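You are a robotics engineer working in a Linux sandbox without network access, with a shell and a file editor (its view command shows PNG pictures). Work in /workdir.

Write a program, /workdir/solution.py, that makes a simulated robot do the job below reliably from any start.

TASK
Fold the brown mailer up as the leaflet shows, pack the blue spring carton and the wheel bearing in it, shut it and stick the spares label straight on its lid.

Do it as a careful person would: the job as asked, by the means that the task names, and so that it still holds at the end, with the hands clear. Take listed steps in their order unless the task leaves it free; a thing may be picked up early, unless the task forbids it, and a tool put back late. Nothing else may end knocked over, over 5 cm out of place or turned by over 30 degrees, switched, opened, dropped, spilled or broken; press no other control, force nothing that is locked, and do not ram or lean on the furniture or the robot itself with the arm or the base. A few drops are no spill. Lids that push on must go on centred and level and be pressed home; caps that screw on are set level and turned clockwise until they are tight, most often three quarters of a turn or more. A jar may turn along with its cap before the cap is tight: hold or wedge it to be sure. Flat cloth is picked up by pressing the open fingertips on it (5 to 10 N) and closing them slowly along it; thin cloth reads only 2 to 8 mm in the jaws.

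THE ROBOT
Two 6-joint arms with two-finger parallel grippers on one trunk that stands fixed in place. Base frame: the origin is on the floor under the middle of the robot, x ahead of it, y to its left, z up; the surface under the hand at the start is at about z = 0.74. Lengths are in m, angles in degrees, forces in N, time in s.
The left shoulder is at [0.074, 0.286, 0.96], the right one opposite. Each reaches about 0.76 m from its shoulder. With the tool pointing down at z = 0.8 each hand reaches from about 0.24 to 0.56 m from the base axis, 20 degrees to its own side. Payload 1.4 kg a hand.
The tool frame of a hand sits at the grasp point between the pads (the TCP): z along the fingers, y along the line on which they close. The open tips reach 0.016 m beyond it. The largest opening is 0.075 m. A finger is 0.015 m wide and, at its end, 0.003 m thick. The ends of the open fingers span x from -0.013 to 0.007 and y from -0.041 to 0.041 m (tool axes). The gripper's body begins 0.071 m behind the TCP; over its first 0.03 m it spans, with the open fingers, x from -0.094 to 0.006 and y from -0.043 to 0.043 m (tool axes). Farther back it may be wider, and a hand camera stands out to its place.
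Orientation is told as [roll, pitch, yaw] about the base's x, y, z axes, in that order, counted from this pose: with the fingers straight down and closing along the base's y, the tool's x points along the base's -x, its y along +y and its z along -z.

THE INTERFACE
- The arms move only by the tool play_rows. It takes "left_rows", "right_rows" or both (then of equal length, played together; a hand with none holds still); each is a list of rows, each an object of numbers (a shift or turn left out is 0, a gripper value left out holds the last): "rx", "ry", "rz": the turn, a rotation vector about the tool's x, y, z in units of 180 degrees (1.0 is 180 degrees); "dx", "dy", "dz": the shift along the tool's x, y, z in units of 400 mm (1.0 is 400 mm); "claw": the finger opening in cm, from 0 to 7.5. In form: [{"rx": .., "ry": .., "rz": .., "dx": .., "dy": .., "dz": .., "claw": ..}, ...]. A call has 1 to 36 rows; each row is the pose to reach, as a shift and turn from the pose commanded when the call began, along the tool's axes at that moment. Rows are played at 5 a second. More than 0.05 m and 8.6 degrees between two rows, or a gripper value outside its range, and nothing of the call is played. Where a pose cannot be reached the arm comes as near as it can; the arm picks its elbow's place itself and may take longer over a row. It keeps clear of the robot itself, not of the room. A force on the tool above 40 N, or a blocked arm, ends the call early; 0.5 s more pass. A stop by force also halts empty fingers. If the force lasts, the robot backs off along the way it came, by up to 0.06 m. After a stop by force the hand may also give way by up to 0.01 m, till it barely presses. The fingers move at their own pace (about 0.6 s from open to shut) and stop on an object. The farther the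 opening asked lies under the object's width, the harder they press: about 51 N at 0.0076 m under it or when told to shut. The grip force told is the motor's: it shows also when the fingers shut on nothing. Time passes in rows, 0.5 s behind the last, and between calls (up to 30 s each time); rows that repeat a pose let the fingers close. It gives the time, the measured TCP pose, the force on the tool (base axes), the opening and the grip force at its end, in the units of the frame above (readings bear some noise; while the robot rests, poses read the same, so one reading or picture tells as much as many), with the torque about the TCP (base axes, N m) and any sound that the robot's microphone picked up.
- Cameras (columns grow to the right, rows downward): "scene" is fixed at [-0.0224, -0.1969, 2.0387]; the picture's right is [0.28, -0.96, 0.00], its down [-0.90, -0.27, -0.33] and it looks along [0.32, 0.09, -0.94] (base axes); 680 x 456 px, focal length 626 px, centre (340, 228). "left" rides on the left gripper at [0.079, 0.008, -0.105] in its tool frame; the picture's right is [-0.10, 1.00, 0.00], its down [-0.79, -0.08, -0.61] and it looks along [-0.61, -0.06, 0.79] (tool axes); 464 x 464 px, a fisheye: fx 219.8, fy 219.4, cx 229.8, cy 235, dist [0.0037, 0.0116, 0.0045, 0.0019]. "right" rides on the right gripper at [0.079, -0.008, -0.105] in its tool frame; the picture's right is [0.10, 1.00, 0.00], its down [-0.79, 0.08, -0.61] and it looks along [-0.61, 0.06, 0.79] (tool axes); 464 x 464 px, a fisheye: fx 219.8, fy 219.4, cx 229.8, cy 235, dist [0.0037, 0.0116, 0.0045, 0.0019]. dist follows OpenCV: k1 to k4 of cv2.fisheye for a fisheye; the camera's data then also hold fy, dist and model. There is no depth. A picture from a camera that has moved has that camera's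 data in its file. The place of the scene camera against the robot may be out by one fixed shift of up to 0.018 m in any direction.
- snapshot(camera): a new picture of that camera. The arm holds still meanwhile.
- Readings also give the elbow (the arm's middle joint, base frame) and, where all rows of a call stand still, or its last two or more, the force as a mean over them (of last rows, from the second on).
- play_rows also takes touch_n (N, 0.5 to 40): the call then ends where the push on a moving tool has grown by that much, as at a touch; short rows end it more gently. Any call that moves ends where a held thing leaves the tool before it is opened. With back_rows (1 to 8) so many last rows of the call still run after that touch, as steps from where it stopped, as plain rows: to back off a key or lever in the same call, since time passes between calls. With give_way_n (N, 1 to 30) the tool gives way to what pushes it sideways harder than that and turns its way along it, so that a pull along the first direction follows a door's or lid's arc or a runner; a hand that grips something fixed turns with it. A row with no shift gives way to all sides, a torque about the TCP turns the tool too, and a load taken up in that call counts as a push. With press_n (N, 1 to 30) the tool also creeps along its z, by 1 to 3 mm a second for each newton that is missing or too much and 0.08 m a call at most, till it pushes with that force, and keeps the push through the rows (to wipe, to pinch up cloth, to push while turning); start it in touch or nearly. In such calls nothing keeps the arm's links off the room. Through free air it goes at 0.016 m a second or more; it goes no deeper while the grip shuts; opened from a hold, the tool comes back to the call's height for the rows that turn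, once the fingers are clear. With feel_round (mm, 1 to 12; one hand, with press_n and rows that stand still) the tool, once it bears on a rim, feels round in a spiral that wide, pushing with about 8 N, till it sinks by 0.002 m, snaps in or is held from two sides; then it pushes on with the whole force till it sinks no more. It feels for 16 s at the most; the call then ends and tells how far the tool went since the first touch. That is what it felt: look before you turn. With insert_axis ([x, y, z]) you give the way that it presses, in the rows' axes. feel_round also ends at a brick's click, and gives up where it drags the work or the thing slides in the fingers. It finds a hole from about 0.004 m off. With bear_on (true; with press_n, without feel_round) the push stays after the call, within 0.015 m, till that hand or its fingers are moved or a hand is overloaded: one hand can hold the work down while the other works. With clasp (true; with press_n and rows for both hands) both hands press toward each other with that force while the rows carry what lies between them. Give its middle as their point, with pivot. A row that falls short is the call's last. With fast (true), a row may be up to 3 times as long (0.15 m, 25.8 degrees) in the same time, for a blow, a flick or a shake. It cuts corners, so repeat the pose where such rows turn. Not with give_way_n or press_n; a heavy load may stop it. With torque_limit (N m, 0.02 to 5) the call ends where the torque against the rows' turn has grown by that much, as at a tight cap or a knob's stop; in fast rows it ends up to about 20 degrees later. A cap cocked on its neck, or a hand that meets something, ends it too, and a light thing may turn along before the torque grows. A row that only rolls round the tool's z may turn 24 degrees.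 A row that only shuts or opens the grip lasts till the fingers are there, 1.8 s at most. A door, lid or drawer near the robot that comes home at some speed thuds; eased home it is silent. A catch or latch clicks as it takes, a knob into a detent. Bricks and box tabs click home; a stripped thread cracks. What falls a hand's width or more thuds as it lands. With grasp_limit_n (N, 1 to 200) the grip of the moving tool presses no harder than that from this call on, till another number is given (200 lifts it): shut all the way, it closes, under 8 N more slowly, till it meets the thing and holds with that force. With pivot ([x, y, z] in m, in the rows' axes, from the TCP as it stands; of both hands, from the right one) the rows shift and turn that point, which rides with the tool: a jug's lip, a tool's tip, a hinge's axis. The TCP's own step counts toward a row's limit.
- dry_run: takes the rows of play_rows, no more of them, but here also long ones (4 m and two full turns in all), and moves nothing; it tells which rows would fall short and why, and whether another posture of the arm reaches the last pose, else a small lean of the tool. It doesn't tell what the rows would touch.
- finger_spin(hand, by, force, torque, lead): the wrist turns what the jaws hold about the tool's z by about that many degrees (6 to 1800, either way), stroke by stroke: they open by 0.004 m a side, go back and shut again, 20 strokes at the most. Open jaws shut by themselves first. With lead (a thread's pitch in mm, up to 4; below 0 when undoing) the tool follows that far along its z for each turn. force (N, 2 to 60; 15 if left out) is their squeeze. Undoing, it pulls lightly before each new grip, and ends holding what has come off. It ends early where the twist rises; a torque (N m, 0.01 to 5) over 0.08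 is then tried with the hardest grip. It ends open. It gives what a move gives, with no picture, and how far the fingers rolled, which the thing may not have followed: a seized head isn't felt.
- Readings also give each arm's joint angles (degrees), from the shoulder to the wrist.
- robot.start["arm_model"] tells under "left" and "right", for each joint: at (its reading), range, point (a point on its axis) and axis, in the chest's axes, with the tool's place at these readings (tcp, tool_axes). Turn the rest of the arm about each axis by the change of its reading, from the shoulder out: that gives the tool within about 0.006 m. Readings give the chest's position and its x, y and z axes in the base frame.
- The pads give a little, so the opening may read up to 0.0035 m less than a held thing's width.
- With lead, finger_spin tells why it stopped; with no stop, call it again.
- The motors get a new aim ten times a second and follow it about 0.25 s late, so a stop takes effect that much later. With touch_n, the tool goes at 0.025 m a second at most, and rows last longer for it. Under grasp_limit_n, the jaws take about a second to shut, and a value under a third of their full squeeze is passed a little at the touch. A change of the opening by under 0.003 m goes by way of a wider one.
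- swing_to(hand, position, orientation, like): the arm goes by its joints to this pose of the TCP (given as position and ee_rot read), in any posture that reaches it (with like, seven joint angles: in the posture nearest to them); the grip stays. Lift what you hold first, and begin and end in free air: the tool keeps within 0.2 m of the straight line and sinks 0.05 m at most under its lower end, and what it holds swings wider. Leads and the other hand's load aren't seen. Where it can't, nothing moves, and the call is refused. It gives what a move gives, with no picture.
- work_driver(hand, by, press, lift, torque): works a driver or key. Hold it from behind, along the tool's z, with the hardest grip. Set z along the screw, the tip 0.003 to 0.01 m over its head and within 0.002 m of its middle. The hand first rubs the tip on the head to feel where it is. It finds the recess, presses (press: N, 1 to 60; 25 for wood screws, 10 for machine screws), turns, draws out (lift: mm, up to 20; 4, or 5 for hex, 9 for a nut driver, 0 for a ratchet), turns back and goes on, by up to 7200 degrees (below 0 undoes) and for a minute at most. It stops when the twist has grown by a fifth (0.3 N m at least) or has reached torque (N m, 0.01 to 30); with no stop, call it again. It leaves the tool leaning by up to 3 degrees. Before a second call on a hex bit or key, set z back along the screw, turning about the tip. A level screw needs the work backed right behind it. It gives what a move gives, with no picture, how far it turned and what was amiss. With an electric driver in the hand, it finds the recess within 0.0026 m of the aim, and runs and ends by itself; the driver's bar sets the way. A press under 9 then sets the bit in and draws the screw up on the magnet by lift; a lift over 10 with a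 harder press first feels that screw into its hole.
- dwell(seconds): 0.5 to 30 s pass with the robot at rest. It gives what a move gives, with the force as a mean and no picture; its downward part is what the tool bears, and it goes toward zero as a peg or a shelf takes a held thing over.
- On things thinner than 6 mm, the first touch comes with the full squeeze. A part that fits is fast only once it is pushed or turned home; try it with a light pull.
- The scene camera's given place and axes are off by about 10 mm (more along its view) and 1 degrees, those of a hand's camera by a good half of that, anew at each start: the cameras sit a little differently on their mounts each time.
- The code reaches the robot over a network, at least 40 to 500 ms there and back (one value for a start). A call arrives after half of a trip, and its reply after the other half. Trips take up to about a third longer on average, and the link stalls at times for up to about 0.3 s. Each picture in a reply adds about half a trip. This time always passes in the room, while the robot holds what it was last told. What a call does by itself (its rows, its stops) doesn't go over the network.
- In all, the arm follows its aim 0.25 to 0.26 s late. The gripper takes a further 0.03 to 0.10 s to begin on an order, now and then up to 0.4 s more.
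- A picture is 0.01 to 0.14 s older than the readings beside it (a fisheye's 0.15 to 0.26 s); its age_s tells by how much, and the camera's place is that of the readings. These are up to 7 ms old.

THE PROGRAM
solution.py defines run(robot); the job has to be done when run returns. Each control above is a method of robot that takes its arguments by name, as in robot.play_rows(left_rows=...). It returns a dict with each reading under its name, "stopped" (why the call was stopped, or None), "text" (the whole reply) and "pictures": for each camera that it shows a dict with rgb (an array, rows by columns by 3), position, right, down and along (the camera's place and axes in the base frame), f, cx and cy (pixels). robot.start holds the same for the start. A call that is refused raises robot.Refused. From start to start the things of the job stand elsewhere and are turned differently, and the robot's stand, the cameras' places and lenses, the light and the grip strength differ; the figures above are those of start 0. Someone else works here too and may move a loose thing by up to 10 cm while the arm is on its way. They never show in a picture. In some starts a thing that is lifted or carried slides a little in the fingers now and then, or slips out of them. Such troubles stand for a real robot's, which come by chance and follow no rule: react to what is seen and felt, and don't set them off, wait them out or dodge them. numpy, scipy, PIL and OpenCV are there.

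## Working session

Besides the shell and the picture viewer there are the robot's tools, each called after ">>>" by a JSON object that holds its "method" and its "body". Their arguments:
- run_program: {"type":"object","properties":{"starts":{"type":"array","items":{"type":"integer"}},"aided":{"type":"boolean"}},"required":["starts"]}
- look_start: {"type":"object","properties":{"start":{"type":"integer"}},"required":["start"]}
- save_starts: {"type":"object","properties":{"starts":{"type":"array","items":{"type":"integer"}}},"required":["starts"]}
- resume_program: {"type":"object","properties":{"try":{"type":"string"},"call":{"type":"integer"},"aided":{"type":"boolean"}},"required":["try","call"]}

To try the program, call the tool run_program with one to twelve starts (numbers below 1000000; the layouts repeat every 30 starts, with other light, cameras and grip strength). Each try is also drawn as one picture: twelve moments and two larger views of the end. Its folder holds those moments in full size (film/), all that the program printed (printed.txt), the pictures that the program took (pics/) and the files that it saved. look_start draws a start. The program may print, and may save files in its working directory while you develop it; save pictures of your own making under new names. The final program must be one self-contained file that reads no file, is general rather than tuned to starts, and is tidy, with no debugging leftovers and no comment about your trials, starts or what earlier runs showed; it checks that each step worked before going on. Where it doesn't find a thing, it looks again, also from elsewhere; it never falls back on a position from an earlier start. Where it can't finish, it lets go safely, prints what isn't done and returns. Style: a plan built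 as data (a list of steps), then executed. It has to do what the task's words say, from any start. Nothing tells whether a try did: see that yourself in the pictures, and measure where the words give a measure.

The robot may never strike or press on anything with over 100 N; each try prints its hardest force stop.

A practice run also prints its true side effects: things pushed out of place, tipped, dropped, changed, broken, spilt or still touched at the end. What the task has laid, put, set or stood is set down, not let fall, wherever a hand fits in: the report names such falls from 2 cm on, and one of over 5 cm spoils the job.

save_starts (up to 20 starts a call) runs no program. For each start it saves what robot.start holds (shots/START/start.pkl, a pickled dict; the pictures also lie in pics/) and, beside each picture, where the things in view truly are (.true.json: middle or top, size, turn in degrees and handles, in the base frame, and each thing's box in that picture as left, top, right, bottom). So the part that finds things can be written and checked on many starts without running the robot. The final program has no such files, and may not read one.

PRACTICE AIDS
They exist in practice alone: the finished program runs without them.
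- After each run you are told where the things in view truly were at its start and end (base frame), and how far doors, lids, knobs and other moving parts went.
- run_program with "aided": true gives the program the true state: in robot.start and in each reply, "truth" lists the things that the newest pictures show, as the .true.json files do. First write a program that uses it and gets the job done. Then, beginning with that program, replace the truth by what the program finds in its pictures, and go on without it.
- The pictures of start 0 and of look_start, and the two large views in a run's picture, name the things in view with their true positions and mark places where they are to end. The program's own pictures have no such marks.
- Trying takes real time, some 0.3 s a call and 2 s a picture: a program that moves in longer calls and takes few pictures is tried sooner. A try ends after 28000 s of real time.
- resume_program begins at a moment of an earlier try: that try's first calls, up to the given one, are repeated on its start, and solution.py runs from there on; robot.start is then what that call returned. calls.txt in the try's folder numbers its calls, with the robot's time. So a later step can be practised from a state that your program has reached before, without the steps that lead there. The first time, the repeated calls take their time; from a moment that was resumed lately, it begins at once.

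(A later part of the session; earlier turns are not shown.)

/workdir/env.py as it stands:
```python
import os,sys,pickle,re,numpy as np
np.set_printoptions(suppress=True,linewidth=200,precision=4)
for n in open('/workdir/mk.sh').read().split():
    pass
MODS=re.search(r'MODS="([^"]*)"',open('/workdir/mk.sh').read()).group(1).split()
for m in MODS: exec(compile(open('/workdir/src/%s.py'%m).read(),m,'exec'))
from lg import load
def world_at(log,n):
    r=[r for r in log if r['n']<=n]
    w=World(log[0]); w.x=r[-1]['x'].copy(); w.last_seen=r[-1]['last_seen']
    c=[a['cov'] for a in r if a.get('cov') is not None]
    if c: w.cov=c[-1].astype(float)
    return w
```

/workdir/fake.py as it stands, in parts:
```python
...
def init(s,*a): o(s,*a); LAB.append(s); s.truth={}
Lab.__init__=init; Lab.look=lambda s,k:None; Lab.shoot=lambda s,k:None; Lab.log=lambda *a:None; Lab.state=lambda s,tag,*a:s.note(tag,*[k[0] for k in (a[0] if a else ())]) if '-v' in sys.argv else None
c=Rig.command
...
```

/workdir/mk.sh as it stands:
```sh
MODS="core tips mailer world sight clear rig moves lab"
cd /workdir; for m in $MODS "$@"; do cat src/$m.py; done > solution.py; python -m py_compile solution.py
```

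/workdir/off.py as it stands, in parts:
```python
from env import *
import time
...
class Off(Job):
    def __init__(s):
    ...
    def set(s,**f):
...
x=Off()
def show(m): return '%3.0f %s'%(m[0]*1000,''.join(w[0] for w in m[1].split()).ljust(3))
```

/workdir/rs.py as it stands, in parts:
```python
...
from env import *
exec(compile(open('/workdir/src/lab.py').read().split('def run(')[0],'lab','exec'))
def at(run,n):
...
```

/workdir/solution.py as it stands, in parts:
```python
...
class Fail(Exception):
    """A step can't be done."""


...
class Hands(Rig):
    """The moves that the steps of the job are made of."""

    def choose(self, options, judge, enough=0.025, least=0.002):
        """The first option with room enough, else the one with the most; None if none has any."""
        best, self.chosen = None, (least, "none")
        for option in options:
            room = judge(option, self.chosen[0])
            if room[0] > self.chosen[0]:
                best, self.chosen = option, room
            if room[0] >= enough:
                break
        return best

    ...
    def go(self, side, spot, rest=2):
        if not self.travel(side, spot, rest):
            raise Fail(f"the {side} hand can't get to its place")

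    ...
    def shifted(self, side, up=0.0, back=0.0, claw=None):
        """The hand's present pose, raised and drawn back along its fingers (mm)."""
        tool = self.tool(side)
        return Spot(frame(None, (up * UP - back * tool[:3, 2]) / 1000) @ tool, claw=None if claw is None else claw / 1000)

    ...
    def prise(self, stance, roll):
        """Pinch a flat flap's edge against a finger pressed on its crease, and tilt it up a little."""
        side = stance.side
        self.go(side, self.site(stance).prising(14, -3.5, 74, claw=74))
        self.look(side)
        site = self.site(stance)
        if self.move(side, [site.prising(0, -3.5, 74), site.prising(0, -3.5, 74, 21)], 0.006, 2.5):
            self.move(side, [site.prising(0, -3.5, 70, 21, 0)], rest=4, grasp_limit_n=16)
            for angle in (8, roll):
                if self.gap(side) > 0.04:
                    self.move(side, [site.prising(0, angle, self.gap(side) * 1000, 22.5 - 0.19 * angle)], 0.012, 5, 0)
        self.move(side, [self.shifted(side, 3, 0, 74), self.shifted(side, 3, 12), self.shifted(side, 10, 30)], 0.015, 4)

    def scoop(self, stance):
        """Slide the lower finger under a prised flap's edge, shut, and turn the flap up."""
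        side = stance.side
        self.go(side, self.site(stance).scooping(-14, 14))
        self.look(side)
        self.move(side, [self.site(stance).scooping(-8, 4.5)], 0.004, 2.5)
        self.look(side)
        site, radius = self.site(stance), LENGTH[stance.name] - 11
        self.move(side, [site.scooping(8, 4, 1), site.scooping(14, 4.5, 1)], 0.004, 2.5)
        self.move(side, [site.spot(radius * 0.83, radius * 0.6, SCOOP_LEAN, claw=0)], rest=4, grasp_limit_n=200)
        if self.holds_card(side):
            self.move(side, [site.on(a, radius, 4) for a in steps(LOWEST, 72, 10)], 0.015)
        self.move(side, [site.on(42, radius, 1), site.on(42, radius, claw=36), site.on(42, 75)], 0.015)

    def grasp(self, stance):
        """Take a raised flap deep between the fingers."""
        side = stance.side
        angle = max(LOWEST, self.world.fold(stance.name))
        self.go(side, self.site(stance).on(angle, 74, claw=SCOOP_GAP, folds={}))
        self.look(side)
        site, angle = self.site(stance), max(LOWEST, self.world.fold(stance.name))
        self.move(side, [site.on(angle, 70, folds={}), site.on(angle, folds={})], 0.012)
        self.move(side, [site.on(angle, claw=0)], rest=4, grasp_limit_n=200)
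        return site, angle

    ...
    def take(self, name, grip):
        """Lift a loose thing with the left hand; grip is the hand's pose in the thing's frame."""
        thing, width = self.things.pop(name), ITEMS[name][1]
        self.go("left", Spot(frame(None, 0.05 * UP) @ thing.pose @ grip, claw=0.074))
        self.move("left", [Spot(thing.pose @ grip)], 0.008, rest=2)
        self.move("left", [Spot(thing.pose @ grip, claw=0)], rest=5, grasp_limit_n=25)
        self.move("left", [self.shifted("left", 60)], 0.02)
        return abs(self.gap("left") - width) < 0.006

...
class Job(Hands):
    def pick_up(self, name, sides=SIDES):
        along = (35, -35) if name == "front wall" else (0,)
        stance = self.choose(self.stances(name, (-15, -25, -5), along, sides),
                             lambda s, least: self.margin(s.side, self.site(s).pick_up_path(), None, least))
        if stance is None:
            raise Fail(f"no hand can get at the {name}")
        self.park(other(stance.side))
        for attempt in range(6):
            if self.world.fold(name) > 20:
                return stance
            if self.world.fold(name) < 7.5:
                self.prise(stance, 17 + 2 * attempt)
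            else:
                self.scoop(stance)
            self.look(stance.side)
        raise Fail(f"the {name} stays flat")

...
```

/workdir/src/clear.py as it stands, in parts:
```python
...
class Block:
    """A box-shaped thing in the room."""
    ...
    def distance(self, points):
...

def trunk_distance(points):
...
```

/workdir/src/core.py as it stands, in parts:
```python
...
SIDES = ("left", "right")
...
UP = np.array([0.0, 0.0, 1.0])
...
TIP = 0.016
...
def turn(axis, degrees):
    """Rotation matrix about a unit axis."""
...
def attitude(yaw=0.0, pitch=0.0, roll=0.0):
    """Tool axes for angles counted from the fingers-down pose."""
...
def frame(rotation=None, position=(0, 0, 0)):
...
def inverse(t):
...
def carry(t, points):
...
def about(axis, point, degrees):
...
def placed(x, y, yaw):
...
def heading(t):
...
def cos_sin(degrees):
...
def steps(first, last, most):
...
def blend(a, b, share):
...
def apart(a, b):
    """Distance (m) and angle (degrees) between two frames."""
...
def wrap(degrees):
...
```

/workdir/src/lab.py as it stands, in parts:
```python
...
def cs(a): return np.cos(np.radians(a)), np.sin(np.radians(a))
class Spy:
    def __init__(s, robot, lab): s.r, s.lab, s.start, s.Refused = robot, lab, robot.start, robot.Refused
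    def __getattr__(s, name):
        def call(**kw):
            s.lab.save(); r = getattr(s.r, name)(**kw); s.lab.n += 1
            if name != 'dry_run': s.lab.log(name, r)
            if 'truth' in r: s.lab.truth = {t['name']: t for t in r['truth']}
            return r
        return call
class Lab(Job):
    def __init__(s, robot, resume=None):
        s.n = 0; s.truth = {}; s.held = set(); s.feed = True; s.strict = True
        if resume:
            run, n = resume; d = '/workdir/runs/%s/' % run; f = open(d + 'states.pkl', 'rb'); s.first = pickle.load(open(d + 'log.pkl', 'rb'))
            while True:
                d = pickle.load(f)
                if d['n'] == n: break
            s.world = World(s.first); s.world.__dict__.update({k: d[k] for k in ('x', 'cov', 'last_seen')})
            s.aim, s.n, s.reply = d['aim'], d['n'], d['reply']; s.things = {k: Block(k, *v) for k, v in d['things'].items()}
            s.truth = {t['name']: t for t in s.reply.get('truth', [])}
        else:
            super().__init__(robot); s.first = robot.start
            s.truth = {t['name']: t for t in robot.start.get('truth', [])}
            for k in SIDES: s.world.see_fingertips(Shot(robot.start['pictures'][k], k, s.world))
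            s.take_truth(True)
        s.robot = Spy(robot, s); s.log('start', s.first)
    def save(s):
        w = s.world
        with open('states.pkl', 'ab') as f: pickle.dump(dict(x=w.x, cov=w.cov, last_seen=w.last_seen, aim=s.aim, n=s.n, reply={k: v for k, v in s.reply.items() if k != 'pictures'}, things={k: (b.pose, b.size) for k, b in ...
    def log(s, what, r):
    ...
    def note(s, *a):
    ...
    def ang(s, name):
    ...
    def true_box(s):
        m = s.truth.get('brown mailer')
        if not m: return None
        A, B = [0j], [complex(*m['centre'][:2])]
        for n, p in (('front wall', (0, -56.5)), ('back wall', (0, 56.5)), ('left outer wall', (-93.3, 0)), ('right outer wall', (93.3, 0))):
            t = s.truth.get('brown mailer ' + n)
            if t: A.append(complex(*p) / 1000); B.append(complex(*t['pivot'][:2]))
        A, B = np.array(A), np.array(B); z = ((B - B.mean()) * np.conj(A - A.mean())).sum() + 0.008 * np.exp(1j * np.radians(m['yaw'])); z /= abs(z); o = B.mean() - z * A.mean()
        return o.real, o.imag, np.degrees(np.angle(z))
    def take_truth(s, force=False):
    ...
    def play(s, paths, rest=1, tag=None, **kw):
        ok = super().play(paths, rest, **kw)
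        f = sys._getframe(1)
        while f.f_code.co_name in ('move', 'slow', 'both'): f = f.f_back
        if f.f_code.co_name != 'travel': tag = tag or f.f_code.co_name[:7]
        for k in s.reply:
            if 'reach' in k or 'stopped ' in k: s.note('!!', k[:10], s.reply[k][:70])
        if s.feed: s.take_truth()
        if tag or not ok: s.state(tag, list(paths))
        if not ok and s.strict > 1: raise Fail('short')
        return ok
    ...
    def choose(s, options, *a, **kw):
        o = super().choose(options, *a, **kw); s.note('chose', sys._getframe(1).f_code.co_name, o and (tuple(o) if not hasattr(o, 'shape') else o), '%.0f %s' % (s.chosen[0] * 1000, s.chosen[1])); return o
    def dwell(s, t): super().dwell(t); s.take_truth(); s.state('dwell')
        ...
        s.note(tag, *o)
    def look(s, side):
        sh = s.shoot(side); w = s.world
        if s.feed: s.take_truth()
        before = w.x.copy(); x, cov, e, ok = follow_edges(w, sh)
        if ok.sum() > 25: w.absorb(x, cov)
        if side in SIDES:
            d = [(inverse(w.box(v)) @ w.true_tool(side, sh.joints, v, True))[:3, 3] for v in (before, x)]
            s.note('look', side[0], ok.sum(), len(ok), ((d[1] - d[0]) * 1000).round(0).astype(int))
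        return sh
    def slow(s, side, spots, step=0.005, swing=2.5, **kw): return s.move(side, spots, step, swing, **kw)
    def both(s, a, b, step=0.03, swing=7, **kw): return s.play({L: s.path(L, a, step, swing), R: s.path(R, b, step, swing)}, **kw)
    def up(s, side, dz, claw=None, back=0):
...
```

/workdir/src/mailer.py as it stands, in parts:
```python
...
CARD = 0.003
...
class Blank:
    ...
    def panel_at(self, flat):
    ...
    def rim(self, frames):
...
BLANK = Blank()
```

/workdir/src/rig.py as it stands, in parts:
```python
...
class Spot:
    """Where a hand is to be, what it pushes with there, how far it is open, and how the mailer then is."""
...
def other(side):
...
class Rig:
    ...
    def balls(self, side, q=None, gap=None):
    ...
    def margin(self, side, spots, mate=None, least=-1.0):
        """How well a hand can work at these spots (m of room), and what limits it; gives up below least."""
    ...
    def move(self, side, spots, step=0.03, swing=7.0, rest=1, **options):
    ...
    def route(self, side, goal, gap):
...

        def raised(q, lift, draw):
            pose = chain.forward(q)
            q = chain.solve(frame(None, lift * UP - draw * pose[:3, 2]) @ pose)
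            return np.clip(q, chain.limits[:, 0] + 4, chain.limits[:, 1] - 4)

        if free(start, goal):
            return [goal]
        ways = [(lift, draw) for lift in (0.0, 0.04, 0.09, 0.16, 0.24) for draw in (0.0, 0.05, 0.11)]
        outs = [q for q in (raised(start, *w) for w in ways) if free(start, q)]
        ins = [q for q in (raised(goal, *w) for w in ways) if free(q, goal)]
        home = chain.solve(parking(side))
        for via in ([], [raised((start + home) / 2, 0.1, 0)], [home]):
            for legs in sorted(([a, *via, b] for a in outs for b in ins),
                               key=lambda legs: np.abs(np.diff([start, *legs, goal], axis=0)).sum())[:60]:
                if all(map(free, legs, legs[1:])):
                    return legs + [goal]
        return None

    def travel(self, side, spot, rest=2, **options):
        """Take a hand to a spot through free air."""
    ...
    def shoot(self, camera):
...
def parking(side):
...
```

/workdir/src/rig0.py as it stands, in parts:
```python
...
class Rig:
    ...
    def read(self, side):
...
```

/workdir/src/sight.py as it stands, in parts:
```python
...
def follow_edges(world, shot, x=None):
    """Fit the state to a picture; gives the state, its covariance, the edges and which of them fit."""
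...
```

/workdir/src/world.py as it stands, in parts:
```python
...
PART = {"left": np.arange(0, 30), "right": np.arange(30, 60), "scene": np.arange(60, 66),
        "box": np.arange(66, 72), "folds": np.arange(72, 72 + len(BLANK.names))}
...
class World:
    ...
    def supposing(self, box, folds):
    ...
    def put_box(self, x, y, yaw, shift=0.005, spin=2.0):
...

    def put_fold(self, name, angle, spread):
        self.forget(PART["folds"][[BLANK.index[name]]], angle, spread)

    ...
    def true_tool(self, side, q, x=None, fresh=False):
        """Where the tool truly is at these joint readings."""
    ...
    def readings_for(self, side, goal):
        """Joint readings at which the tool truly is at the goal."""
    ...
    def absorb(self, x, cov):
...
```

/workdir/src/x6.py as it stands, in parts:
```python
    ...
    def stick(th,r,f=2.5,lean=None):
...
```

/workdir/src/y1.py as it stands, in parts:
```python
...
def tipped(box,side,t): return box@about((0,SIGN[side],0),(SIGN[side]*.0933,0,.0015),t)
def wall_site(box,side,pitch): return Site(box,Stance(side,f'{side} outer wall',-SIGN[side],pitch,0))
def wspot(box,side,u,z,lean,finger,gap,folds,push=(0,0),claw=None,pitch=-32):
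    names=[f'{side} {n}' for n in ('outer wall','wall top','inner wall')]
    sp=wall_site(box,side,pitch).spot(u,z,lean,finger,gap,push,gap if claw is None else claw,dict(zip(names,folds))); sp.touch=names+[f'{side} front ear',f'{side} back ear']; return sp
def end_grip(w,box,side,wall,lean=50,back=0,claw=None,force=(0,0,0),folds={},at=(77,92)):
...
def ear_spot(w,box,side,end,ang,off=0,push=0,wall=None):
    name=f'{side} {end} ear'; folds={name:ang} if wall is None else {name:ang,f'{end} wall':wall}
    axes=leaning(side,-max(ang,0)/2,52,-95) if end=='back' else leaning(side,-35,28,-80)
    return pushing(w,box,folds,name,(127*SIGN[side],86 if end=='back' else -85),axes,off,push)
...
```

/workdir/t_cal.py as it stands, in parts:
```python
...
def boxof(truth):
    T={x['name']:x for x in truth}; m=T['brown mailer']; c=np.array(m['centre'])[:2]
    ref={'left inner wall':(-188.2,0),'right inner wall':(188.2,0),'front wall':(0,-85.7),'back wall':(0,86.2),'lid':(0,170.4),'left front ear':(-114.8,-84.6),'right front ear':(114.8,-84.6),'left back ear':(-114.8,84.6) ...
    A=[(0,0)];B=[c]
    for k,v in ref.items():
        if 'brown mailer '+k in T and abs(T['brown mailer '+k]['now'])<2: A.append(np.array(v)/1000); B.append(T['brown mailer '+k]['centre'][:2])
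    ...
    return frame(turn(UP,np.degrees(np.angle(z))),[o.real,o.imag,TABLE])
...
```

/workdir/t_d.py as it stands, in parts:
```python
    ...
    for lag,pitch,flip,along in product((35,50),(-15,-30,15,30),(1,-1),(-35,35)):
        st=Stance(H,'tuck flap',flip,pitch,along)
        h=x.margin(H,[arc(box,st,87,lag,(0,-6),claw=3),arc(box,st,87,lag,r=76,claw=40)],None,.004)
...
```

```bash
cd /workdir; cp src/moves.py src/moves0.py; cat > src/spots.py <<'E'


# ------------------------------------------------------ where the fingers go

Stance = namedtuple("Stance", "side name flip pitch along lag", defaults=[0.0])
Stick = namedtuple("Stick", "toward follow lean camera out up")
SIGN = {"left": -1, "right": 1}
LENGTH = {"front wall": 59.0, "tuck flap": 54.0, "left inner wall": 57.8, "right inner wall": 57.8}
SCOOP_LEAN, SCOOP_GAP, DEEP, UPRIGHT = 52.0, 30.0, 30.0, 88.0
LOWEST = 90 - SCOOP_LEAN
SKIN = np.array([(x, finger * (3 + 0.25 * s), 16 - s) for s in range(0, 76, 2) for finger in (-1, 0, 1)
                 for x in np.linspace(6, -2 - 0.77 * s, 5)]) / 1000
ITEMS = {"carton": (0.085, 0.045, 0.019), "bearing": (0.047, 0.047, 0.017)}


def settled(angle):
    """Where a crease comes to rest after it was bent this far."""
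    return 0.565 * (angle - 9)


def raised(pose, millimetres):
    return frame(None, millimetres / 1000 * UP) @ pose


def assuming(spots, folds):
    for spot in spots:
        spot.folds = {**folds, **spot.folds}
    return spots


class Site:
    """Spots at a crease that lies on the table: u outward from it and z up, in mm.

    The stance tells which finger is the outer one, how the hand is pitched and where along the crease it works.
    """

    def __init__(self, box, stance):
        k = BLANK.index[stance.name]
        self.box, self.stance = box, stance
        across = stance.flip * BLANK.runs[k]
        self.frame = box @ frame(np.c_[np.cross(across, UP), across, UP], BLANK.pivots[k] * (1, 1, 0))

    def spot(self, u, z, lean=0.0, finger=0, gap=0.0, push=(0, 0), claw=None, folds=None, touch=None):
        """The middle of the fingertips, or the outer (1) or inner (-1) one, at u and z."""
        flip, pitch, along = self.stance[2:5]
        axes = turn((1, 0, 0), -flip * lean) @ attitude(pitch=pitch)
        point = np.array([0.004, flip * finger * gap / 2000, TIP])
        pose = self.frame @ frame(axes, np.array([along, flip * u, z]) / 1000 - axes @ point)
        return Spot(pose, point, self.frame[:3, :3] @ (0, flip * push[0], push[1]),
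                    None if claw is None else claw / 1000, self.box, folds, touch or (self.stance.name,))

    def on(self, angle, radius=DEEP, press=0.0, claw=None, folds=None):
        """The fingers along the flap as it stands at this angle."""
        cos, sin = cos_sin(angle)
        return self.spot(radius * cos, 1.5 + radius * sin, 90 - angle, push=(0, -press), claw=claw,
                         folds={self.stance.name: angle} if folds is None else folds)

    def prising(self, height, roll, gap, press=0.0, claw=None):
        return self.spot(LENGTH[self.stance.name] - 68, 3 + height, -roll, -1, gap, (0, -press), claw)

    def scooping(self, inside, height, push=0.0):
        return self.spot(LENGTH[self.stance.name] - inside, height, SCOOP_LEAN, 1, SCOOP_GAP, (-push, 0), SCOOP_GAP)

    def pick_up_path(self):
        return [self.prising(0, -3.5, 74, 21, 74), self.prising(0, 17, 60, 20, 60), self.scooping(-14, 4),
                self.scooping(14, 4), self.on(70, 45, 4, 3)]

    def bend_path(self, first, last):
        return [self.on(first, 72, claw=SCOOP_GAP)] + [self.on(a, press=4, claw=3) for a in steps(first, last, 35)]


def handle(box, stance, wall=UPRIGHT, push=(0, 0), lag=None, lid=0.0, back=0.0, claw=None, flap=None):
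    """The tuck flap between the fingers, with the back wall at this angle and the hand lag degrees further round."""
    lag = stance.lag if lag is None else lag
    flap = lag if flap is None else flap
    links = ((59.2, wall), (109.3, wall + lid), (DEEP, wall + lid + flap), (back, wall + lid + lag))
    u, z = sum(length * np.array(cos_sin(angle)) for length, angle in links)
    return Site(box, stance._replace(name="back wall")).spot(
        u, 1.5 + z, 90 - wall - lid - lag, push=push, claw=claw,
        folds={"back wall": wall, "lid": lid, "tuck flap": flap}, touch=("tuck flap",))


def holding(box, stance, press=0.0, wall=UPRIGHT):
    """A hand that has the mailer by its front wall or by its tuck flap."""
    if stance.name == "front wall":
        return Site(box, stance).on(wall, press=press)
    return handle(box, stance, wall, (0, -press))


def floor_finger(box, stance, height, press=0.0, back=0.0):
    """The shut fingers over the middle of the floor; the stance's lag is their lean to the front."""
    cos, sin = cos_sin(stance.lag)
    return Site(box, stance).spot(-58 - back * sin, height + back * cos, -stance.lag, push=(0, -press), claw=0,
                                  touch=("floor",))


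def sweeping(world, box, name, stick, angle, off=0.0, push=0.0, folds=None):
    """The shut fingers against the outside of an ear or a wing that stands at this angle."""
    sign, k = SIGN[name.split()[0]], BLANK.index[name]
    toward, camera = stick.toward - stick.follow * max(angle, 0), stick.camera
    if sign < 0:
        toward, camera = 180 - toward, 180 - camera
    cos, sin = cos_sin(toward)
    axes = box[:3, :3] @ turn((-sin, cos, 0), stick.lean) @ attitude(camera + 180)
    folds = {**(folds or {}), name: angle}
    panel = world.supposing(box, folds)[k]
    pose = frame(axes, carry(panel, (sign * stick.out / 1000, stick.up / 1000, 0)) - axes @ (0.002, 0, TIP))
    skin = carry(inverse(panel) @ pose, SKIN)
    depth = skin[BLANK.panel_at(skin) == k, 2].max(initial=0.0) + off / 1000
    return Spot(frame(None, -depth * panel[:3, 2]) @ pose, force=push * panel[:3, 2], claw=0, box=box, folds=folds,
                touch=(name,))


STICKS = {"front ear": [Stick(-35, 0, 28, -80, 127, -85)],
          "back ear": [Stick(0, 0.5, 52, -95, 127, 86)],
          "lid wing": [Stick(t, f, lean, camera, 120, 180) for lean in (55, 68, 42) for t, f in ((0, 0.45), (-20, 0.3))
                       for camera in (-95, -60)]}


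def tipped(box, side, angle):
    """The mailer stood up on the crease of one side."""
    return box @ about((0, SIGN[side], 0), (SIGN[side] * 0.0933, 0, CARD / 2), angle)


class Roll:
    """The spots of one hand that stands a side wall up and rolls it over the ears."""

    def __init__(self, box, side, pitch=-28):
        self.site = Site(box, Stance(side, f"{side} outer wall", -SIGN[side], pitch, 0))
        self.names = [f"{side} {n}" for n in ("outer wall", "wall top", "inner wall", "front ear", "back ear")]

    def spot(self, u, z, lean, finger, gap, folds, push=(0, 0), claw=None):
        return self.site.spot(u, z, lean, finger, gap, push, gap if claw is None else claw,
                              dict(zip(self.names, folds)), self.names)

    def under(self, angle, flap, radius=104.0, push=1.2):
        cos, sin = cos_sin(angle)
        return self.spot(radius * cos + 4 * sin, radius * sin - 4 * cos, np.interp(angle, (40, 88), (38, 45)), 0, 0,
                         (max(flap, angle + 5), 0, 0), (-push * sin, push * cos))

    def opening(self):
        return [self.spot(9, 96, 45, 0, 0, (88, 0, 0), (-1.2, 0))] + [
            self.spot(3, 94, 45, -1, gap, (90, 0, 0), (-1.5, 0)) for gap in (12, 24, 36, 48, 60)]

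    def over(self):
        return [self.spot(-12, 94, 45, -1, 60, (90, 10, 10), (-3, -1)),
                self.spot(-26, 88, 45, -1, 60, (90, 20, 20), (-3, -2)),
                self.spot(2.5, 35, 45, 1, 60, (90, 35, 35), (-2, -3))]

    def down(self):
        return [self.spot(2.5, z, lean, 1, gap, (90, fold, fold), (-1, -3))
                for lean, gap, z, fold in ((30, 52, 32, 48), (15, 46, 28, 62), (0, 40, 24, 72))]

    def shutting(self):
        return [self.spot(2, 22, 0, 1, gap, (90, 90, 90), (0, -1)) for gap in (34, 28, 22)] + [
            self.spot(2, 22, 0, 1, 9, (90, 90, 90), claw=0)]

    def leaving(self):
        return [self.spot(-3, z, 0, 0, 34, (90, 90, 90)) for z in (22, 85)]

    def outline(self):
        return [self.under(10, 20, 145, 0), self.under(45, 20), self.opening()[-1], self.over()[-1], *self.down()[1:]]


def grip_on(name, yaw, pitch):
    axes = attitude(yaw, pitch)
    return frame(axes, (0.0035 - ITEMS[name][2] / 2) * UP - axes @ (0.004, 0, TIP) + axes[:, 0] * (1, 1, 0) * 0.004)
E
cat > src/moves.py <<'E'


# ------------------------------------------------------------- working the card

class Fail(Exception):
    """A step can't be done."""


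class Hands(Rig):
    """The moves that the steps of the job are made of."""

    holder = held_box = None

    def choose(self, options, judge, enough=0.025, least=0.002):
        """The first option with room enough, else the one with the most; None if none has any."""
        best, self.chosen = None, (least, "none")
        for option in options:
            room = judge(option, self.chosen[0])
            if room[0] > self.chosen[0]:
                best, self.chosen = option, room
            if room[0] >= enough:
                break
        return best

    @staticmethod
    def worst(least, *tests):
        """The least room of several tests, taken in turn till one falls below least."""
        out = (1.0, "")
        for test in tests:
            out = min(out, test())
            if out[0] < least:
                break
        return out

    def balls_at(self, side, spot, gap=0.003):
        return self.balls(side, self.world.readings_for(side, spot.pose), gap)

    def fits(self, boxes, folds=None):
        """The least distance of the mailer, at these places, from the other things."""
        rims = np.vstack([BLANK.rim(self.world.supposing(box, folds or {}))[::2] for box in boxes])
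        return min([(trunk_distance(rims).min(), "trunk")] + [(b.distance(rims).min(), b.name) for b in self.things.values()])

    def site(self, stance):
        return Site(self.world.box(), stance)

    def stances(self, name, pitches, alongs=(0,), sides=SIDES):
        return [Stance(s, name, f, p, a) for p, a, s, f in product(pitches, alongs, sides, (1, -1))]

    def look(self, camera):
        """Take a picture and fit the mailer and the arm to it."""
        shot = self.shoot(camera)
        x, cov, edges, fit = follow_edges(self.world, shot)
        self.fitted = fit.sum(), len(fit)
        if fit.sum() > 25:
            self.world.absorb(x, cov)
        return shot

    def expect(self, folds, spread):
        for name, angle in folds.items():
            self.world.put_fold(name, angle, spread)

    def go(self, side, spot, rest=2):
        if not self.travel(side, spot, rest):
            raise Fail(f"the {side} hand can't get to its place")

    def park(self, side):
        if apart(self.tool(side), parking(side))[0] > 0.05:
            self.go(side, Spot(parking(side)), 0)

    def dwell(self, seconds):
        self.reply = self.robot.dwell(seconds=seconds)

    def shifted(self, side, up=0.0, back=0.0, claw=None):
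        """The hand's present pose, raised and drawn back along its fingers (mm)."""
        tool = self.tool(side)
        return Spot(frame(None, (up * UP - back * tool[:3, 2]) / 1000) @ tool, claw=None if claw is None else claw / 1000)

    def insist(self, side, spots, *args, **options):
        """A move through which the card may spring from between the fingers, which stops a call."""
        for spot in spots:
            self.move(side, [spot], *args, **options) or self.move(side, [spot], *args, **options)

    def holds_card(self, side):
        return 0.001 < self.gap(side) < 0.005

    def prise(self, stance, roll):
        """Pinch a flat flap's edge against a finger pressed on its crease, and tilt it up a little."""
        side = stance.side
        self.go(side, self.site(stance).prising(14, -3.5, 74, claw=74))
        self.look(side)
        site = self.site(stance)
        if self.move(side, [site.prising(0, -3.5, 74), site.prising(0, -3.5, 74, 21)], 0.006, 2.5):
            self.move(side, [site.prising(0, -3.5, 70, 21, 0)], rest=4, grasp_limit_n=16)
            for angle in (8, roll):
                if self.gap(side) > 0.04:
                    self.move(side, [site.prising(0, angle, self.gap(side) * 1000, 22.5 - 0.19 * angle)], 0.012, 5, 0)
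        self.move(side, [self.shifted(side, 3, 0, 74), self.shifted(side, 3, 12), self.shifted(side, 10, 30)], 0.015, 4)
        self.world.loosen_box(0.004, 1.5)
        self.expect({stance.name: max(5.0, self.world.fold(stance.name))}, 4)

    def scoop(self, stance):
        """Slide the lower finger under a prised flap's edge, shut, and turn the flap up."""
        side = stance.side
        self.go(side, self.site(stance).scooping(-14, 14))
        self.look(side)
        self.move(side, [self.site(stance).scooping(-8, 4.5)], 0.004, 2.5)
        self.look(side)
        site, radius = self.site(stance), LENGTH[stance.name] - 11
        self.move(side, [site.scooping(8, 4, 1), site.scooping(14, 4.5, 1)], 0.004, 2.5)
        self.move(side, [site.spot(radius * 0.83, radius * 0.6, SCOOP_LEAN, claw=0)], rest=4, grasp_limit_n=200)
        if self.holds_card(side):
            self.move(side, [site.on(a, radius, 4) for a in steps(LOWEST, 72, 10)], 0.015)
            self.expect({stance.name: 30}, 8)
        self.move(side, [site.on(42, radius, 1), site.on(42, radius, claw=36), site.on(42, 75)], 0.015)
        self.world.loosen_box(0.008, 2.5)

    def grasp(self, stance):
        """Take a raised flap deep between the fingers."""
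        side = stance.side
        angle = max(LOWEST, self.world.fold(stance.name))
        self.go(side, self.site(stance).on(angle, 74, claw=SCOOP_GAP, folds={}))
        self.look(side)
        site, angle = self.site(stance), max(LOWEST, self.world.fold(stance.name))
        self.move(side, [site.on(angle, 70, folds={}), site.on(angle, folds={})], 0.012)
        self.move(side, [site.on(angle, claw=0)], rest=4, grasp_limit_n=200)
        if not self.holds_card(side):
            raise Fail(f"the {side} hand missed the {stance.name}")
        self.holder, self.held_box = stance, site.box
        return site, angle

    def bend(self, site, first, last, press=4.0):
        return self.move(site.stance.side, [site.on(a, press=press) for a in steps(first, last, 10)], 0.015, rest=2)

    def release(self, site, angle):
        self.move(site.stance.side, [site.on(angle, DEEP + 2, claw=36), site.on(angle, 76)], 0.012)
        self.holder = None

    def handle_now(self, stance, back=0.0, claw=None):
        """The spot that takes the tuck flap where it stands, on the raised lid."""
        wall, lid, flap = map(self.world.fold, ("back wall", "lid", "tuck flap"))
        return handle(self.world.box(), stance, wall, lag=UPRIGHT + stance.lag - wall - lid, lid=lid, back=back,
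                      claw=claw, flap=flap)

    def take_handle(self, stance):
        """Take the tuck flap on the raised lid and hold the back wall upright by it."""
        side = stance.side
        self.go(side, self.handle_now(stance, 55, 50))
        self.look(side)
        self.move(side, [self.handle_now(stance, 45), self.handle_now(stance)], 0.012)
        self.move(side, [self.handle_now(stance, claw=0)], rest=4, grasp_limit_n=200)
        if not self.holds_card(side):
            raise Fail(f"the {side} hand missed the tuck flap")
        self.holder, self.held_box = stance, self.world.box()
        self.hold_down()
        self.expect({"back wall": UPRIGHT, "lid": 0, "tuck flap": stance.lag}, 3)

    def hold_down(self, press=6.0, wall=UPRIGHT):
        self.move(self.holder.side, [holding(self.held_box, self.holder, press, wall)], 0.012, 5, 2)

    def let_go(self):
        side, stance = self.holder.side, self.holder
        self.hold_down(0)
        if stance.name == "front wall":
            self.release(Site(self.held_box, stance), UPRIGHT)
        else:
            self.move(side, [handle(self.held_box, stance, claw=56, back=3), handle(self.held_box, stance, back=55)], 0.012)
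            self.expect({"back wall": 84, "lid": 2, "tuck flap": 0.57 * stance.lag}, 5)
        self.holder = None
        self.world.loosen_box(0.002, 1)

    def shift_box(self, goal):
        """The holding hand slides the mailer to another place."""
        motion = goal @ inverse(self.world.box())
        if np.greater(apart(goal, self.world.box()), (0.008, 3)).any():
            start, self.held_box = self.held_box, motion @ self.held_box
            way = [raised(blend(start, self.held_box, s), 3) for s in np.linspace(0, 1, 5)]
            self.move(self.holder.side, [holding(b, self.holder) for b in way + [self.held_box]], 0.015, 5)
            self.world.put_box(*goal[:2, 3], heading(goal), 0.007, 3)

    def sweep_path(self, box, name, stick, last, folds=None):
        return [sweeping(self.world, box, name, stick, a, 12 * (a == 0), folds=folds) for a in steps(0, last, 42)]

    def sweep(self, side, name, stick, last, push):
        """Push an ear or a wing round with the shut fingers, far enough for it to stay square."""
        def spot(angle, off=0.0, force=0.0):
            return sweeping(self.world, self.world.box(), name, stick, angle, off, force)

        self.go(side, spot(self.world.fold(name), 40))
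        self.look(side)
        first = self.world.fold(name)
        self.move(side, [spot(first, 16), spot(first, 2)], 0.012)
        self.move(side, [spot(a, 0, push) for a in steps(first, 120, 12)], 0.012, 5, 0)
        self.move(side, [spot(a, 0, push) for a in steps(120, last, 12)[1:]], 0.012, 5, 12)
        self.move(side, [spot(a) for a in steps(last, 80, 14)] + [spot(80, 8)], 0.02, rest=0)
        self.move(side, [self.shifted(side, 30, 25)], 0.02)
        self.expect({name: settled(last)}, 5)

    def take(self, name, grip):
        """Lift a loose thing with the left hand; grip is the hand's pose in the thing's frame."""
        thing, width = self.things.pop(name), ITEMS[name][1]
        self.go("left", Spot(raised(thing.pose, 50) @ grip, claw=0.074))
        self.move("left", [Spot(thing.pose @ grip)], 0.008, rest=2)
        self.move("left", [Spot(thing.pose @ grip, claw=0)], rest=5, grasp_limit_n=25)
        self.move("left", [self.shifted("left", 60)], 0.02)
        return abs(self.gap("left") - width) < 0.006

    def put(self, name, grip, pose, height=50):
        self.go("left", Spot(raised(pose, height) @ grip))
        self.move("left", [Spot(pose @ grip, force=(0, 0, -2))], 0.006, rest=2)
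        self.move("left", [Spot(pose @ grip, claw=ITEMS[name][1] + 0.01)], rest=2)
        self.move("left", [self.shifted("left", height)], 0.015)
        self.things[name] = Block(name, pose, ITEMS[name])
E
cat > src/job.py <<'E'


# ------------------------------------------------------------------- the steps

SIDE_PLACES = {"right": [(x, y, yaw) for y in (0.16, 0.19, 0.13, 0.22) for x in (0.44, 0.41, 0.47) for yaw in (-92, -100, -84)],
               "left": [(x, y, yaw) for y in (0.01, 0.04, -0.02, 0.07) for x in (0.44, 0.41, 0.47) for yaw in (-76, -84, -68)]}
TILT, EAR_BEND = 48.0, 167.0


def arc_lag(wall):
    return float(np.interp(wall, (0, 40, 100, 148), (LOWEST, 20, 5, 0)))


class Job(Hands):
    def pick_up(self, name, sides=SIDES):
        along = (35, -35) if name == "front wall" else (0,)
        stance = self.choose(self.stances(name, (-15, -25, -5), along, sides),
                             lambda s, least: self.margin(s.side, self.site(s).pick_up_path(), None, least))
        if stance is None:
            raise Fail(f"no hand can get at the {name}")
        self.park(other(stance.side))
        for attempt in range(6):
            if self.world.fold(name) > 20:
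                return stance
            if self.world.fold(name) < 7.5:
                self.prise(stance, 17 + 2 * attempt)
            else:
                self.scoop(stance)
            self.look(stance.side)
        raise Fail(f"the {name} stays flat")

    def drag(self, stance, poses):
        site, angle = self.grasp(stance)
        spots = [Site(raised(p, 3), stance).on(80) for p in (site.box, *poses)]
        self.move(stance.side, spots + [Site(poses[-1], stance).on(max(angle, 45))], 0.015, 5)
        self.world.put_box(*poses[-1][:2, 3], heading(poses[-1]), 0.008, 3)
        self.release(Site(poses[-1], stance), max(angle, 45))
        self.expect({stance.name: 38}, 6)

    def raise_front(self):
        name = "front wall"
        stance = self.choose(self.stances(name, (-25, -15, -32), (0, 30, -30)),
                             lambda s, least: self.margin(s.side, self.site(s).bend_path(LOWEST, 148), None, least), 0.018)
        self.park(other(stance.side))
        site, angle = self.grasp(stance)
        self.bend(site, angle, 148)
        self.dwell(30)
        self.bend(site, 148, UPRIGHT, 1)
        self.release(site, UPRIGHT)
        self.expect({name: UPRIGHT, "left front ear": -8, "right front ear": -8}, 4)
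        self.world.loosen_box(0.004, 1.5)

    def raise_back(self):
        """Swing the lid over by its tuck flap, while the other hand keeps the floor down at first."""
        def arc(wall, along=0.0, across=0.0):
            cos, sin = cos_sin(wall)
            return handle(box, stance, wall, (along * cos - across * sin, along * sin + across * cos), arc_lag(wall))

        def finger_path(s):
            spots = [floor_finger(box, s, 3, 9), floor_finger(box, s, 3, back=75), floor_finger(box, s._replace(lag=s.lag + 22), 30, back=90)]
            return assuming(spots, {"back wall": 86})

        box = self.world.box()
        stance = self.choose(self.stances("tuck flap", (-30, -38, -22, -44), (0, -30, 30), ["left"]), lambda s, least: self.margin(
            "left", [handle(box, s, a, lag=arc_lag(a)) for a in steps(0, 148, 30)], None, least), 0.018)
        site, angle = self.grasp(stance)
        box = site.box
        self.bend(site, angle, LOWEST, 1)
        mate = self.balls_at("left", arc(86))
        finger = self.choose([Stance("right", "back wall", 1, p, a, lean) for lean in (12, 8, 16) for p in (-15, -25, -5) for a in (0, 25, -25)],
                             lambda s, least: self.margin("right", finger_path(s), mate, least), 0.028)
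        self.go("right", floor_finger(box, finger, 3, back=80))
        self.look("right")
        self.move("right", [floor_finger(self.world.box(), finger, 3, back=16)], 0.015)
        self.look("right")
        self.move("right", [floor_finger(self.world.box(), finger, 3), floor_finger(self.world.box(), finger, 3, 9)], 0.005, 2.5)
        self.move("left", [arc(a, 1.5, 1.5) for a in steps(0, 86, 6)], 0.015)
        self.move("left", [arc(88, -5, 1.5)], 0.01)
        self.expect({"back wall": 84, "lid": 6, "tuck flap": 7}, 4)
        self.move("right", [floor_finger(self.world.box(), finger, 3)] + finger_path(finger)[1:], 0.02, rest=0)
        self.park("right")
        self.move("left", [arc(a, np.interp(a, (90, 148), (-5, -1.5)), 1.2) for a in steps(88, 148, 6)], 0.015)
        self.dwell(30)
        self.move("left", [handle(box, stance, a, (0, -1.5), np.interp(a, (86, 148), (20, 0))) for a in steps(148, 86, 6)], 0.02)
        self.move("left", [self.shifted("left", 0, 0, 36), self.shifted("left", 0, 45)], 0.012)
        self.holder = None
        self.expect({"back wall": 81, "lid": 2, "tuck flap": 21, "left back ear": -1, "right back ear": -1}, 4)
        self.world.loosen_box(0.005, 2)

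    def handles(self, side):
        sign = SIGN[side]
        return [Stance(side, "tuck flap", sign * way, way * pitch, way * 35, lag)
                for lag in (45, 35) for way, pitch in ((1, 30), (1, 18), (-1, 32))]

    def side_margin(self, side, box, stance, least):
        """The room for the work on one side, with the mailer at this place and held in this way."""
        ears = {f"{side} front ear": 88, f"{side} back ear": 88}
        state = {"back wall": UPRIGHT, "lid": 0, "tuck flap": stance.lag}
        mate = self.balls_at(stance.side, holding(box, stance))
        held = [holding(box, stance, 6), handle(box, stance, back=55, claw=50), holding(tipped(box, side, TILT), stance)]
        held[-1].folds[f"{side} outer wall"] = TILT
        return self.worst(
            least, lambda: self.fits([box]), lambda: self.margin(stance.side, held, None, least),
            lambda: self.margin(side, self.sweep_path(box, f"{side} back ear", STICKS["back ear"][0], EAR_BEND, state), mate, least),
            lambda: self.margin(side, self.sweep_path(box, f"{side} front ear", STICKS["front ear"][0], EAR_BEND, state), None, least),
            lambda: self.margin(side, assuming(Roll(box, side).outline(), {**state, **ears}), mate, least))

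    def place_for(self, side):
        options = [(placed(*p), s) for p in SIDE_PLACES[side] for s in self.handles(other(side))]
        option = self.choose(options, lambda o, least: self.side_margin(side, *o, least), 0.0145)
        if option is None:
            raise Fail(f"there is no room to fold the {side} side")
        return option

    def fold_ear(self, side, end):
        self.sweep(side, f"{side} {end} ear", STICKS[f"{end} ear"][0], EAR_BEND, 1.4)

    def first_ears(self):
        box, stance = self.place_for("right")
        self.grasp(Stance("left", "front wall", -1, -35, -55))
        self.shift_box(box)
        self.hold_down(9)
        self.look("scene")
        self.fold_ear("right", "front")
        self.let_go()
        self.take_handle(stance)
        self.fold_ear("right", "back")

    def second_ears(self):
        box, stance = self.place_for("left")
        self.shift_box(blend(self.world.box(), box, 0.7))
        self.let_go()
        self.park("left")
        self.look("scene")
        self.take_handle(stance)
        self.shift_box(box)
        self.hold_down()
        self.look("scene")
        self.fold_ear("left", "back")
        self.fold_ear("left", "front")

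    def crease_side(self, side):
        """Tip the mailer over onto a side flap, which then stays raised enough for a finger."""
        self.park(side)
        spots = [holding(tipped(self.held_box, side, a), self.holder) for a in (*steps(0, TILT, 10), *steps(TILT, 0, 10))]
        for spot in spots:
            spot.force = -2.5 * UP
        self.move(self.holder.side, spots[:len(spots) // 2], 0.02, rest=6)
        self.move(self.holder.side, spots[len(spots) // 2:], 0.02, rest=0)
        self.hold_down(7, 86)
        self.expect({f"{side} outer wall": settled(TILT - 5)}, 6)
        self.world.loosen_box(0.005, 2)
        self.look("scene")

    def roll_side(self, side):
        flap = self.world.fold(f"{side} outer wall")
        low = max(flap - 9, 4)
        self.go(side, Roll(self.world.box(), side).under(flap, flap, 152, 0))
        self.look(side)
        roll = Roll(self.world.box(), side)
        self.move(side, [roll.under(low, flap, 142, 0), roll.under(low, flap, 118, 0), roll.under(flap + 10, flap)], 0.012)
        self.move(side, [roll.under(a, flap) for a in steps(flap + 10, 70, 12)], 0.012)
        self.move(side, roll.opening(), 0.012, rest=2)
        self.hold_down(7, 91)
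        self.insist(side, roll.over(), 0.01, rest=1)
        self.insist(side, roll.down(), 0.01, 4, rest=1)
        self.insist(side, roll.shutting(), 0.01, rest=2, grasp_limit_n=35)
        self.dwell(2)
        latched = self.gap(side) < 0.013
        self.insist(side, roll.leaving(), 0.015, rest=2)
        self.expect({name: 90 for name in roll.names}, 2)
        return latched
E
python - <<'E'
import re
p='/workdir/src/world.py'; s=open(p).read()
s=s.replace('''    def put_fold(self''','''    def loosen_box(self, shift, spin):
        """Allow for the mailer having slid by about so much."""
        entries = PART["box"][[0, 1, 5]]
        self.cov[entries, entries] += np.square((shift, shift, spin))

    def put_fold(self''')
open(p,'w').write(s)
p='/workdir/src/rig.py'; s=open(p).read()
s=s.replace('def raised(q, lift','def lifted(q, lift').replace('raised(start','lifted(start').replace('raised(goal','lifted(goal').replace('raised((start','lifted((start')
open(p,'w').write(s)
p='/workdir/src/lab.py'; s=open(p).read()
a=s.index('    def look(s, side):'); b=s.index('    def slow(')
s=s[:a]+'''    def shoot(s, side):
        sh = super().shoot(side)
        if s.feed: s.take_truth()
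        s.before = s.world.x.copy(); return sh
    def look(s, side):
        sh = super().look(side); w = s.world; o = []
        if side in SIDES:
            d = [(inverse(w.box(v)) @ w.true_tool(side, sh.joints, v, True))[:3, 3] for v in (s.before, w.x)]; o.append(((d[1] - d[0]) * 1000).round(0).astype(int))
        if not s.feed:
            t = s.true_box(); v = w.x[PART['box']]
            if t: o.append('dbox %.0f %.0f %.1f' % ((v[0] - t[0]) * 1000, (v[1] - t[1]) * 1000, wrap(v[5] - t[2])))
            o += ['%s%+.0f' % (''.join(k[0] for k in n.split()), w.fold(n) - s.ang(n)) for n in BLANK.names[1:] if abs(w.fold(n) - s.ang(n)) > 3.5]
        s.note('look', side[0], *s.fitted, *o)
        return sh
'''+s[b:]
s=s.replace("s.aim, s.n, s.reply = d['aim'], d['n'], d['reply'];","s.holder = d.get('holder') and Stance(*d['holder']); s.held_box = d.get('held_box'); s.aim, s.n, s.reply = d['aim'], d['n'], d['reply'];")
s=s.replace("pickle.dump(dict(x=w.x,","pickle.dump(dict(holder=s.holder and tuple(s.holder), held_box=s.held_box, x=w.x,")
s=s.replace("('move', 'slow', 'both')","('move', 'slow', 'both', 'insist')")
s=s.replace("o and (tuple(o) if not hasattr(o, 'shape') else o),","brief(o),")
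s=s.replace("class Spy:","""def brief(o):
    if hasattr(o, 'shape'): return '(%.2f %.2f %.0f)' % (*o[:2, 3], heading(o)) if o.shape == (4, 4) else o
    return '(' + ' '.join(str(brief(k)) for k in o) + ')' if isinstance(o, tuple) else o
class Spy:""")
open(p,'w').write(s)
E
sed -i 's/rig moves lab/rig spots moves job lab/' mk.sh
cat > src/x16.py <<'E'
FAKE=False
def away(x,name,xy):
    t=x.things[name]; opts=[(y,p,y2) for p in (-15,-28) for y in ((0,180) if name=='carton' else range(0,360,45)) for y2 in (20,60)]
    def goal(o): return frame(turn(UP,o[2]-o[0]),(*xy,t.pose[2,3]))
    del x.things[name]
    o=x.choose(opts,lambda o,l:x.margin(L,[Spot(P@grip_on(name,*o[:2]),claw=.074) for P in (t.pose,goal(o))],None,l)); x.things[name]=t
    x.held.add(name); g=grip_on(name,*o[:2]); x.note(x.take(name,g)); x.put(name,g,goal(o)); x.held.clear()
def front(x):
    x.park(R)
    away(x,'bearing',(.30,.60)); away(x,'carton',(.31,.50))
    st=x.pick_up('tuck flap')
    b=x.world.box(); A=placed(.40,.14,-20); P=[blend(b,A,s) for s in (.25,.5,.75,1)]
    x.drag(x.choose(x.stances('tuck flap',(-25,-15,-35,-42),(0,),[L]),lambda s,l:x.margin(L,[Site(p,s).on(*a) for p in (b,*P) for a in ((38,76),(80,30))],None,l)),P)
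    x.pick_up('front wall'); x.raise_front()
def sides(x):
    x.raise_back(); x.first_ears(); x.crease_side(R); x.note('LATCH',x.roll_side(R)); x.park(R); x.look('scene'); x.state('side1')
    x.second_ears(); x.crease_side(L); x.note('LATCH',x.roll_side(L)); x.park(L); x.let_go(); x.park(R); x.look('scene'); x.state('side2')
def job(x):
    x.things['leaflet']=Block('leaflet',frame(None,(.76,.1,.84)),(.1,.32,.2))
    if 'RESUME' not in globals(): front(x)
    sides(x)
E
sh mk.sh x16; sed -i "s/Lab.shoot=lambda s,k:None; //" fake.py; python fake.py 5
```

```text
1 chose away (0 -15 60) 62 trunk
5 False
9 chose away (180 -15 60) 46 bearing
13 False
17 chose pick_up (left tuck flap 1 -5 0 0.0) 36 softness
29 chose front (left tuck flap 1 -35 0 0.0) 14 joint 3
34 chose pick_up (left front wall -1 -15 -35 0.0) 13 trunk
46 chose raise_front (left front wall -1 -25 0 0.0) 25 back wall
53 chose raise_back (left tuck flap 1 -30 0 0.0) 33 joint 4
54 TIGHT l -8 joint 4 grasp
54 FAIL reach
 sim s ~ 138 calls 54
```

```bash
cd /workdir; ls -la src/spots.py src/moves.py src/job.py src/x16.py; cat mk.sh
python fake.py 5 -v | tail -12
```

```text
-rw-r--r-- 1 agent agent  8774 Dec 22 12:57 src/job.py
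-rw-r--r-- 1 agent agent 10326 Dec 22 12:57 src/moves.py
-rw-r--r-- 1 agent agent  8079 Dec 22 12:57 src/spots.py
-rw-r--r-- 1 agent agent  1344 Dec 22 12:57 src/x16.py
MODS="core tips mailer world sight clear rig spots moves job lab"
cd /workdir; for m in $MODS "$@"; do cat src/$m.py; done > solution.py; python -m py_compile solution.py
46 scoop l
46 chose raise_front (left front wall -1 -25 0 0.0) 25 back wall
48 grasp l
49 grasp l
50 bend l
51 dwell
52 bend l
53 release l
53 chose raise_back (left tuck flap 1 -30 0 0.0) 33 joint 4
54 TIGHT l -8 joint 4 grasp
54 FAIL reach
 sim s ~ 138 calls 54
```

```bash
cd /workdir; cat > t_d.py <<'E'
from off import *
x.world.put_box(.40,.14,-20); x.set(fw=88,tf=38); box=x.world.box()
for p in (-30,-38,-44):
  for f in (1,-1):
    s=Stance('left','tuck flap',f,p,0)
    print(p,f,[show(x.margin('left',[Site(box,s).on(38,r)])) for r in (74,30)],[show(x.margin('left',[handle(box,s,a,lag=arc_lag(a))])) for a in (0,30,60,90,120,148)])
E
python t_d.py
```

```text
-30 1 ['-21 j4 ', ' 33 j4 '] [' 33 j4 ', ' 45 l  ', ' 45 l  ', ' 45 l  ', ' 45 l  ', ' 33 j5 ']
-30 -1 ['-88 j4 ', '-82 j4 '] ['-82 j4 ', '-85 j4 ', '-175 j6 ', '-115 j6 ', '-86 j4 ', '-103 j4 ']
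-38 1 [' 36 j5 ', ' 35 j5 '] [' 35 j5 ', ' 45 l  ', ' 45 l  ', ' 45 l  ', ' 45 l  ', ' 25 j5 ']
-38 -1 ['-94 j4 ', '-88 j4 '] ['-88 j4 ', '-93 j4 ', '-173 j6 ', '-114 j6 ', '-105 j4 ', '-109 j4 ']
-44 1 [' 29 j5 ', ' 29 j5 '] [' 29 j5 ', ' 42 tf ', ' 42 tf ', ' 42 tf ', ' 42 tf ', ' 21 j5 ']
-44 -1 ['-98 j4 ', '-93 j4 '] ['-93 j4 ', '-99 j4 ', '-171 j6 ', '-113 j6 ', '-111 j4 ', '-113 j4 ']
```

```bash
cd /workdir; python - <<'E'
p='/workdir/src/job.py'; s=open(p).read()
s=s.replace('''"left", [handle(box, s, a, lag=arc_lag(a)) for a in steps(0, 148, 30)], None, least), 0.018)''','''"left", [Site(box, s).on(LOWEST, 74)] + [handle(box, s, a, lag=arc_lag(a)) for a in steps(0, 148, 30)], None, least), 0.018)''')
open(p,'w').write(s)
E
sh mk.sh x16; python fake.py 5 | tail -22
```

```text
57 chose raise_back (right back wall 1 -5 25 16) 14 front wall
68 chose place_for ((0.44 0.19 -92) (left tuck flap -1 30 35 35)) 11 right lid wing
105 TIGHT r 1 tuck flap insist
106 TIGHT r -0 tuck flap insist
107 TIGHT r -0 tuck flap insist
108 TIGHT r -0 tuck flap insist
109 TIGHT r -0 tuck flap insist
111 TIGHT r -0 tuck flap insist
112 TIGHT r -8 tuck flap insist
113 LATCH True
114 chose place_for ((0.47 -0.02 -68) (right tuck flap 1 30 35 45)) 9 tuck flap
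116 TIGHT l -2 joint 6 let_go
150 TIGHT l -1 tuck flap insist
151 TIGHT l -1 tuck flap insist
152 TIGHT l -1 tuck flap insist
153 TIGHT l -2 tuck flap insist
154 TIGHT l -2 tuck flap insist
156 TIGHT l -2 tuck flap insist
157 TIGHT l -2 tuck flap insist
158 LATCH True
158 FAIL the left hand can't get to its place
 sim s ~ 408 calls 158
```

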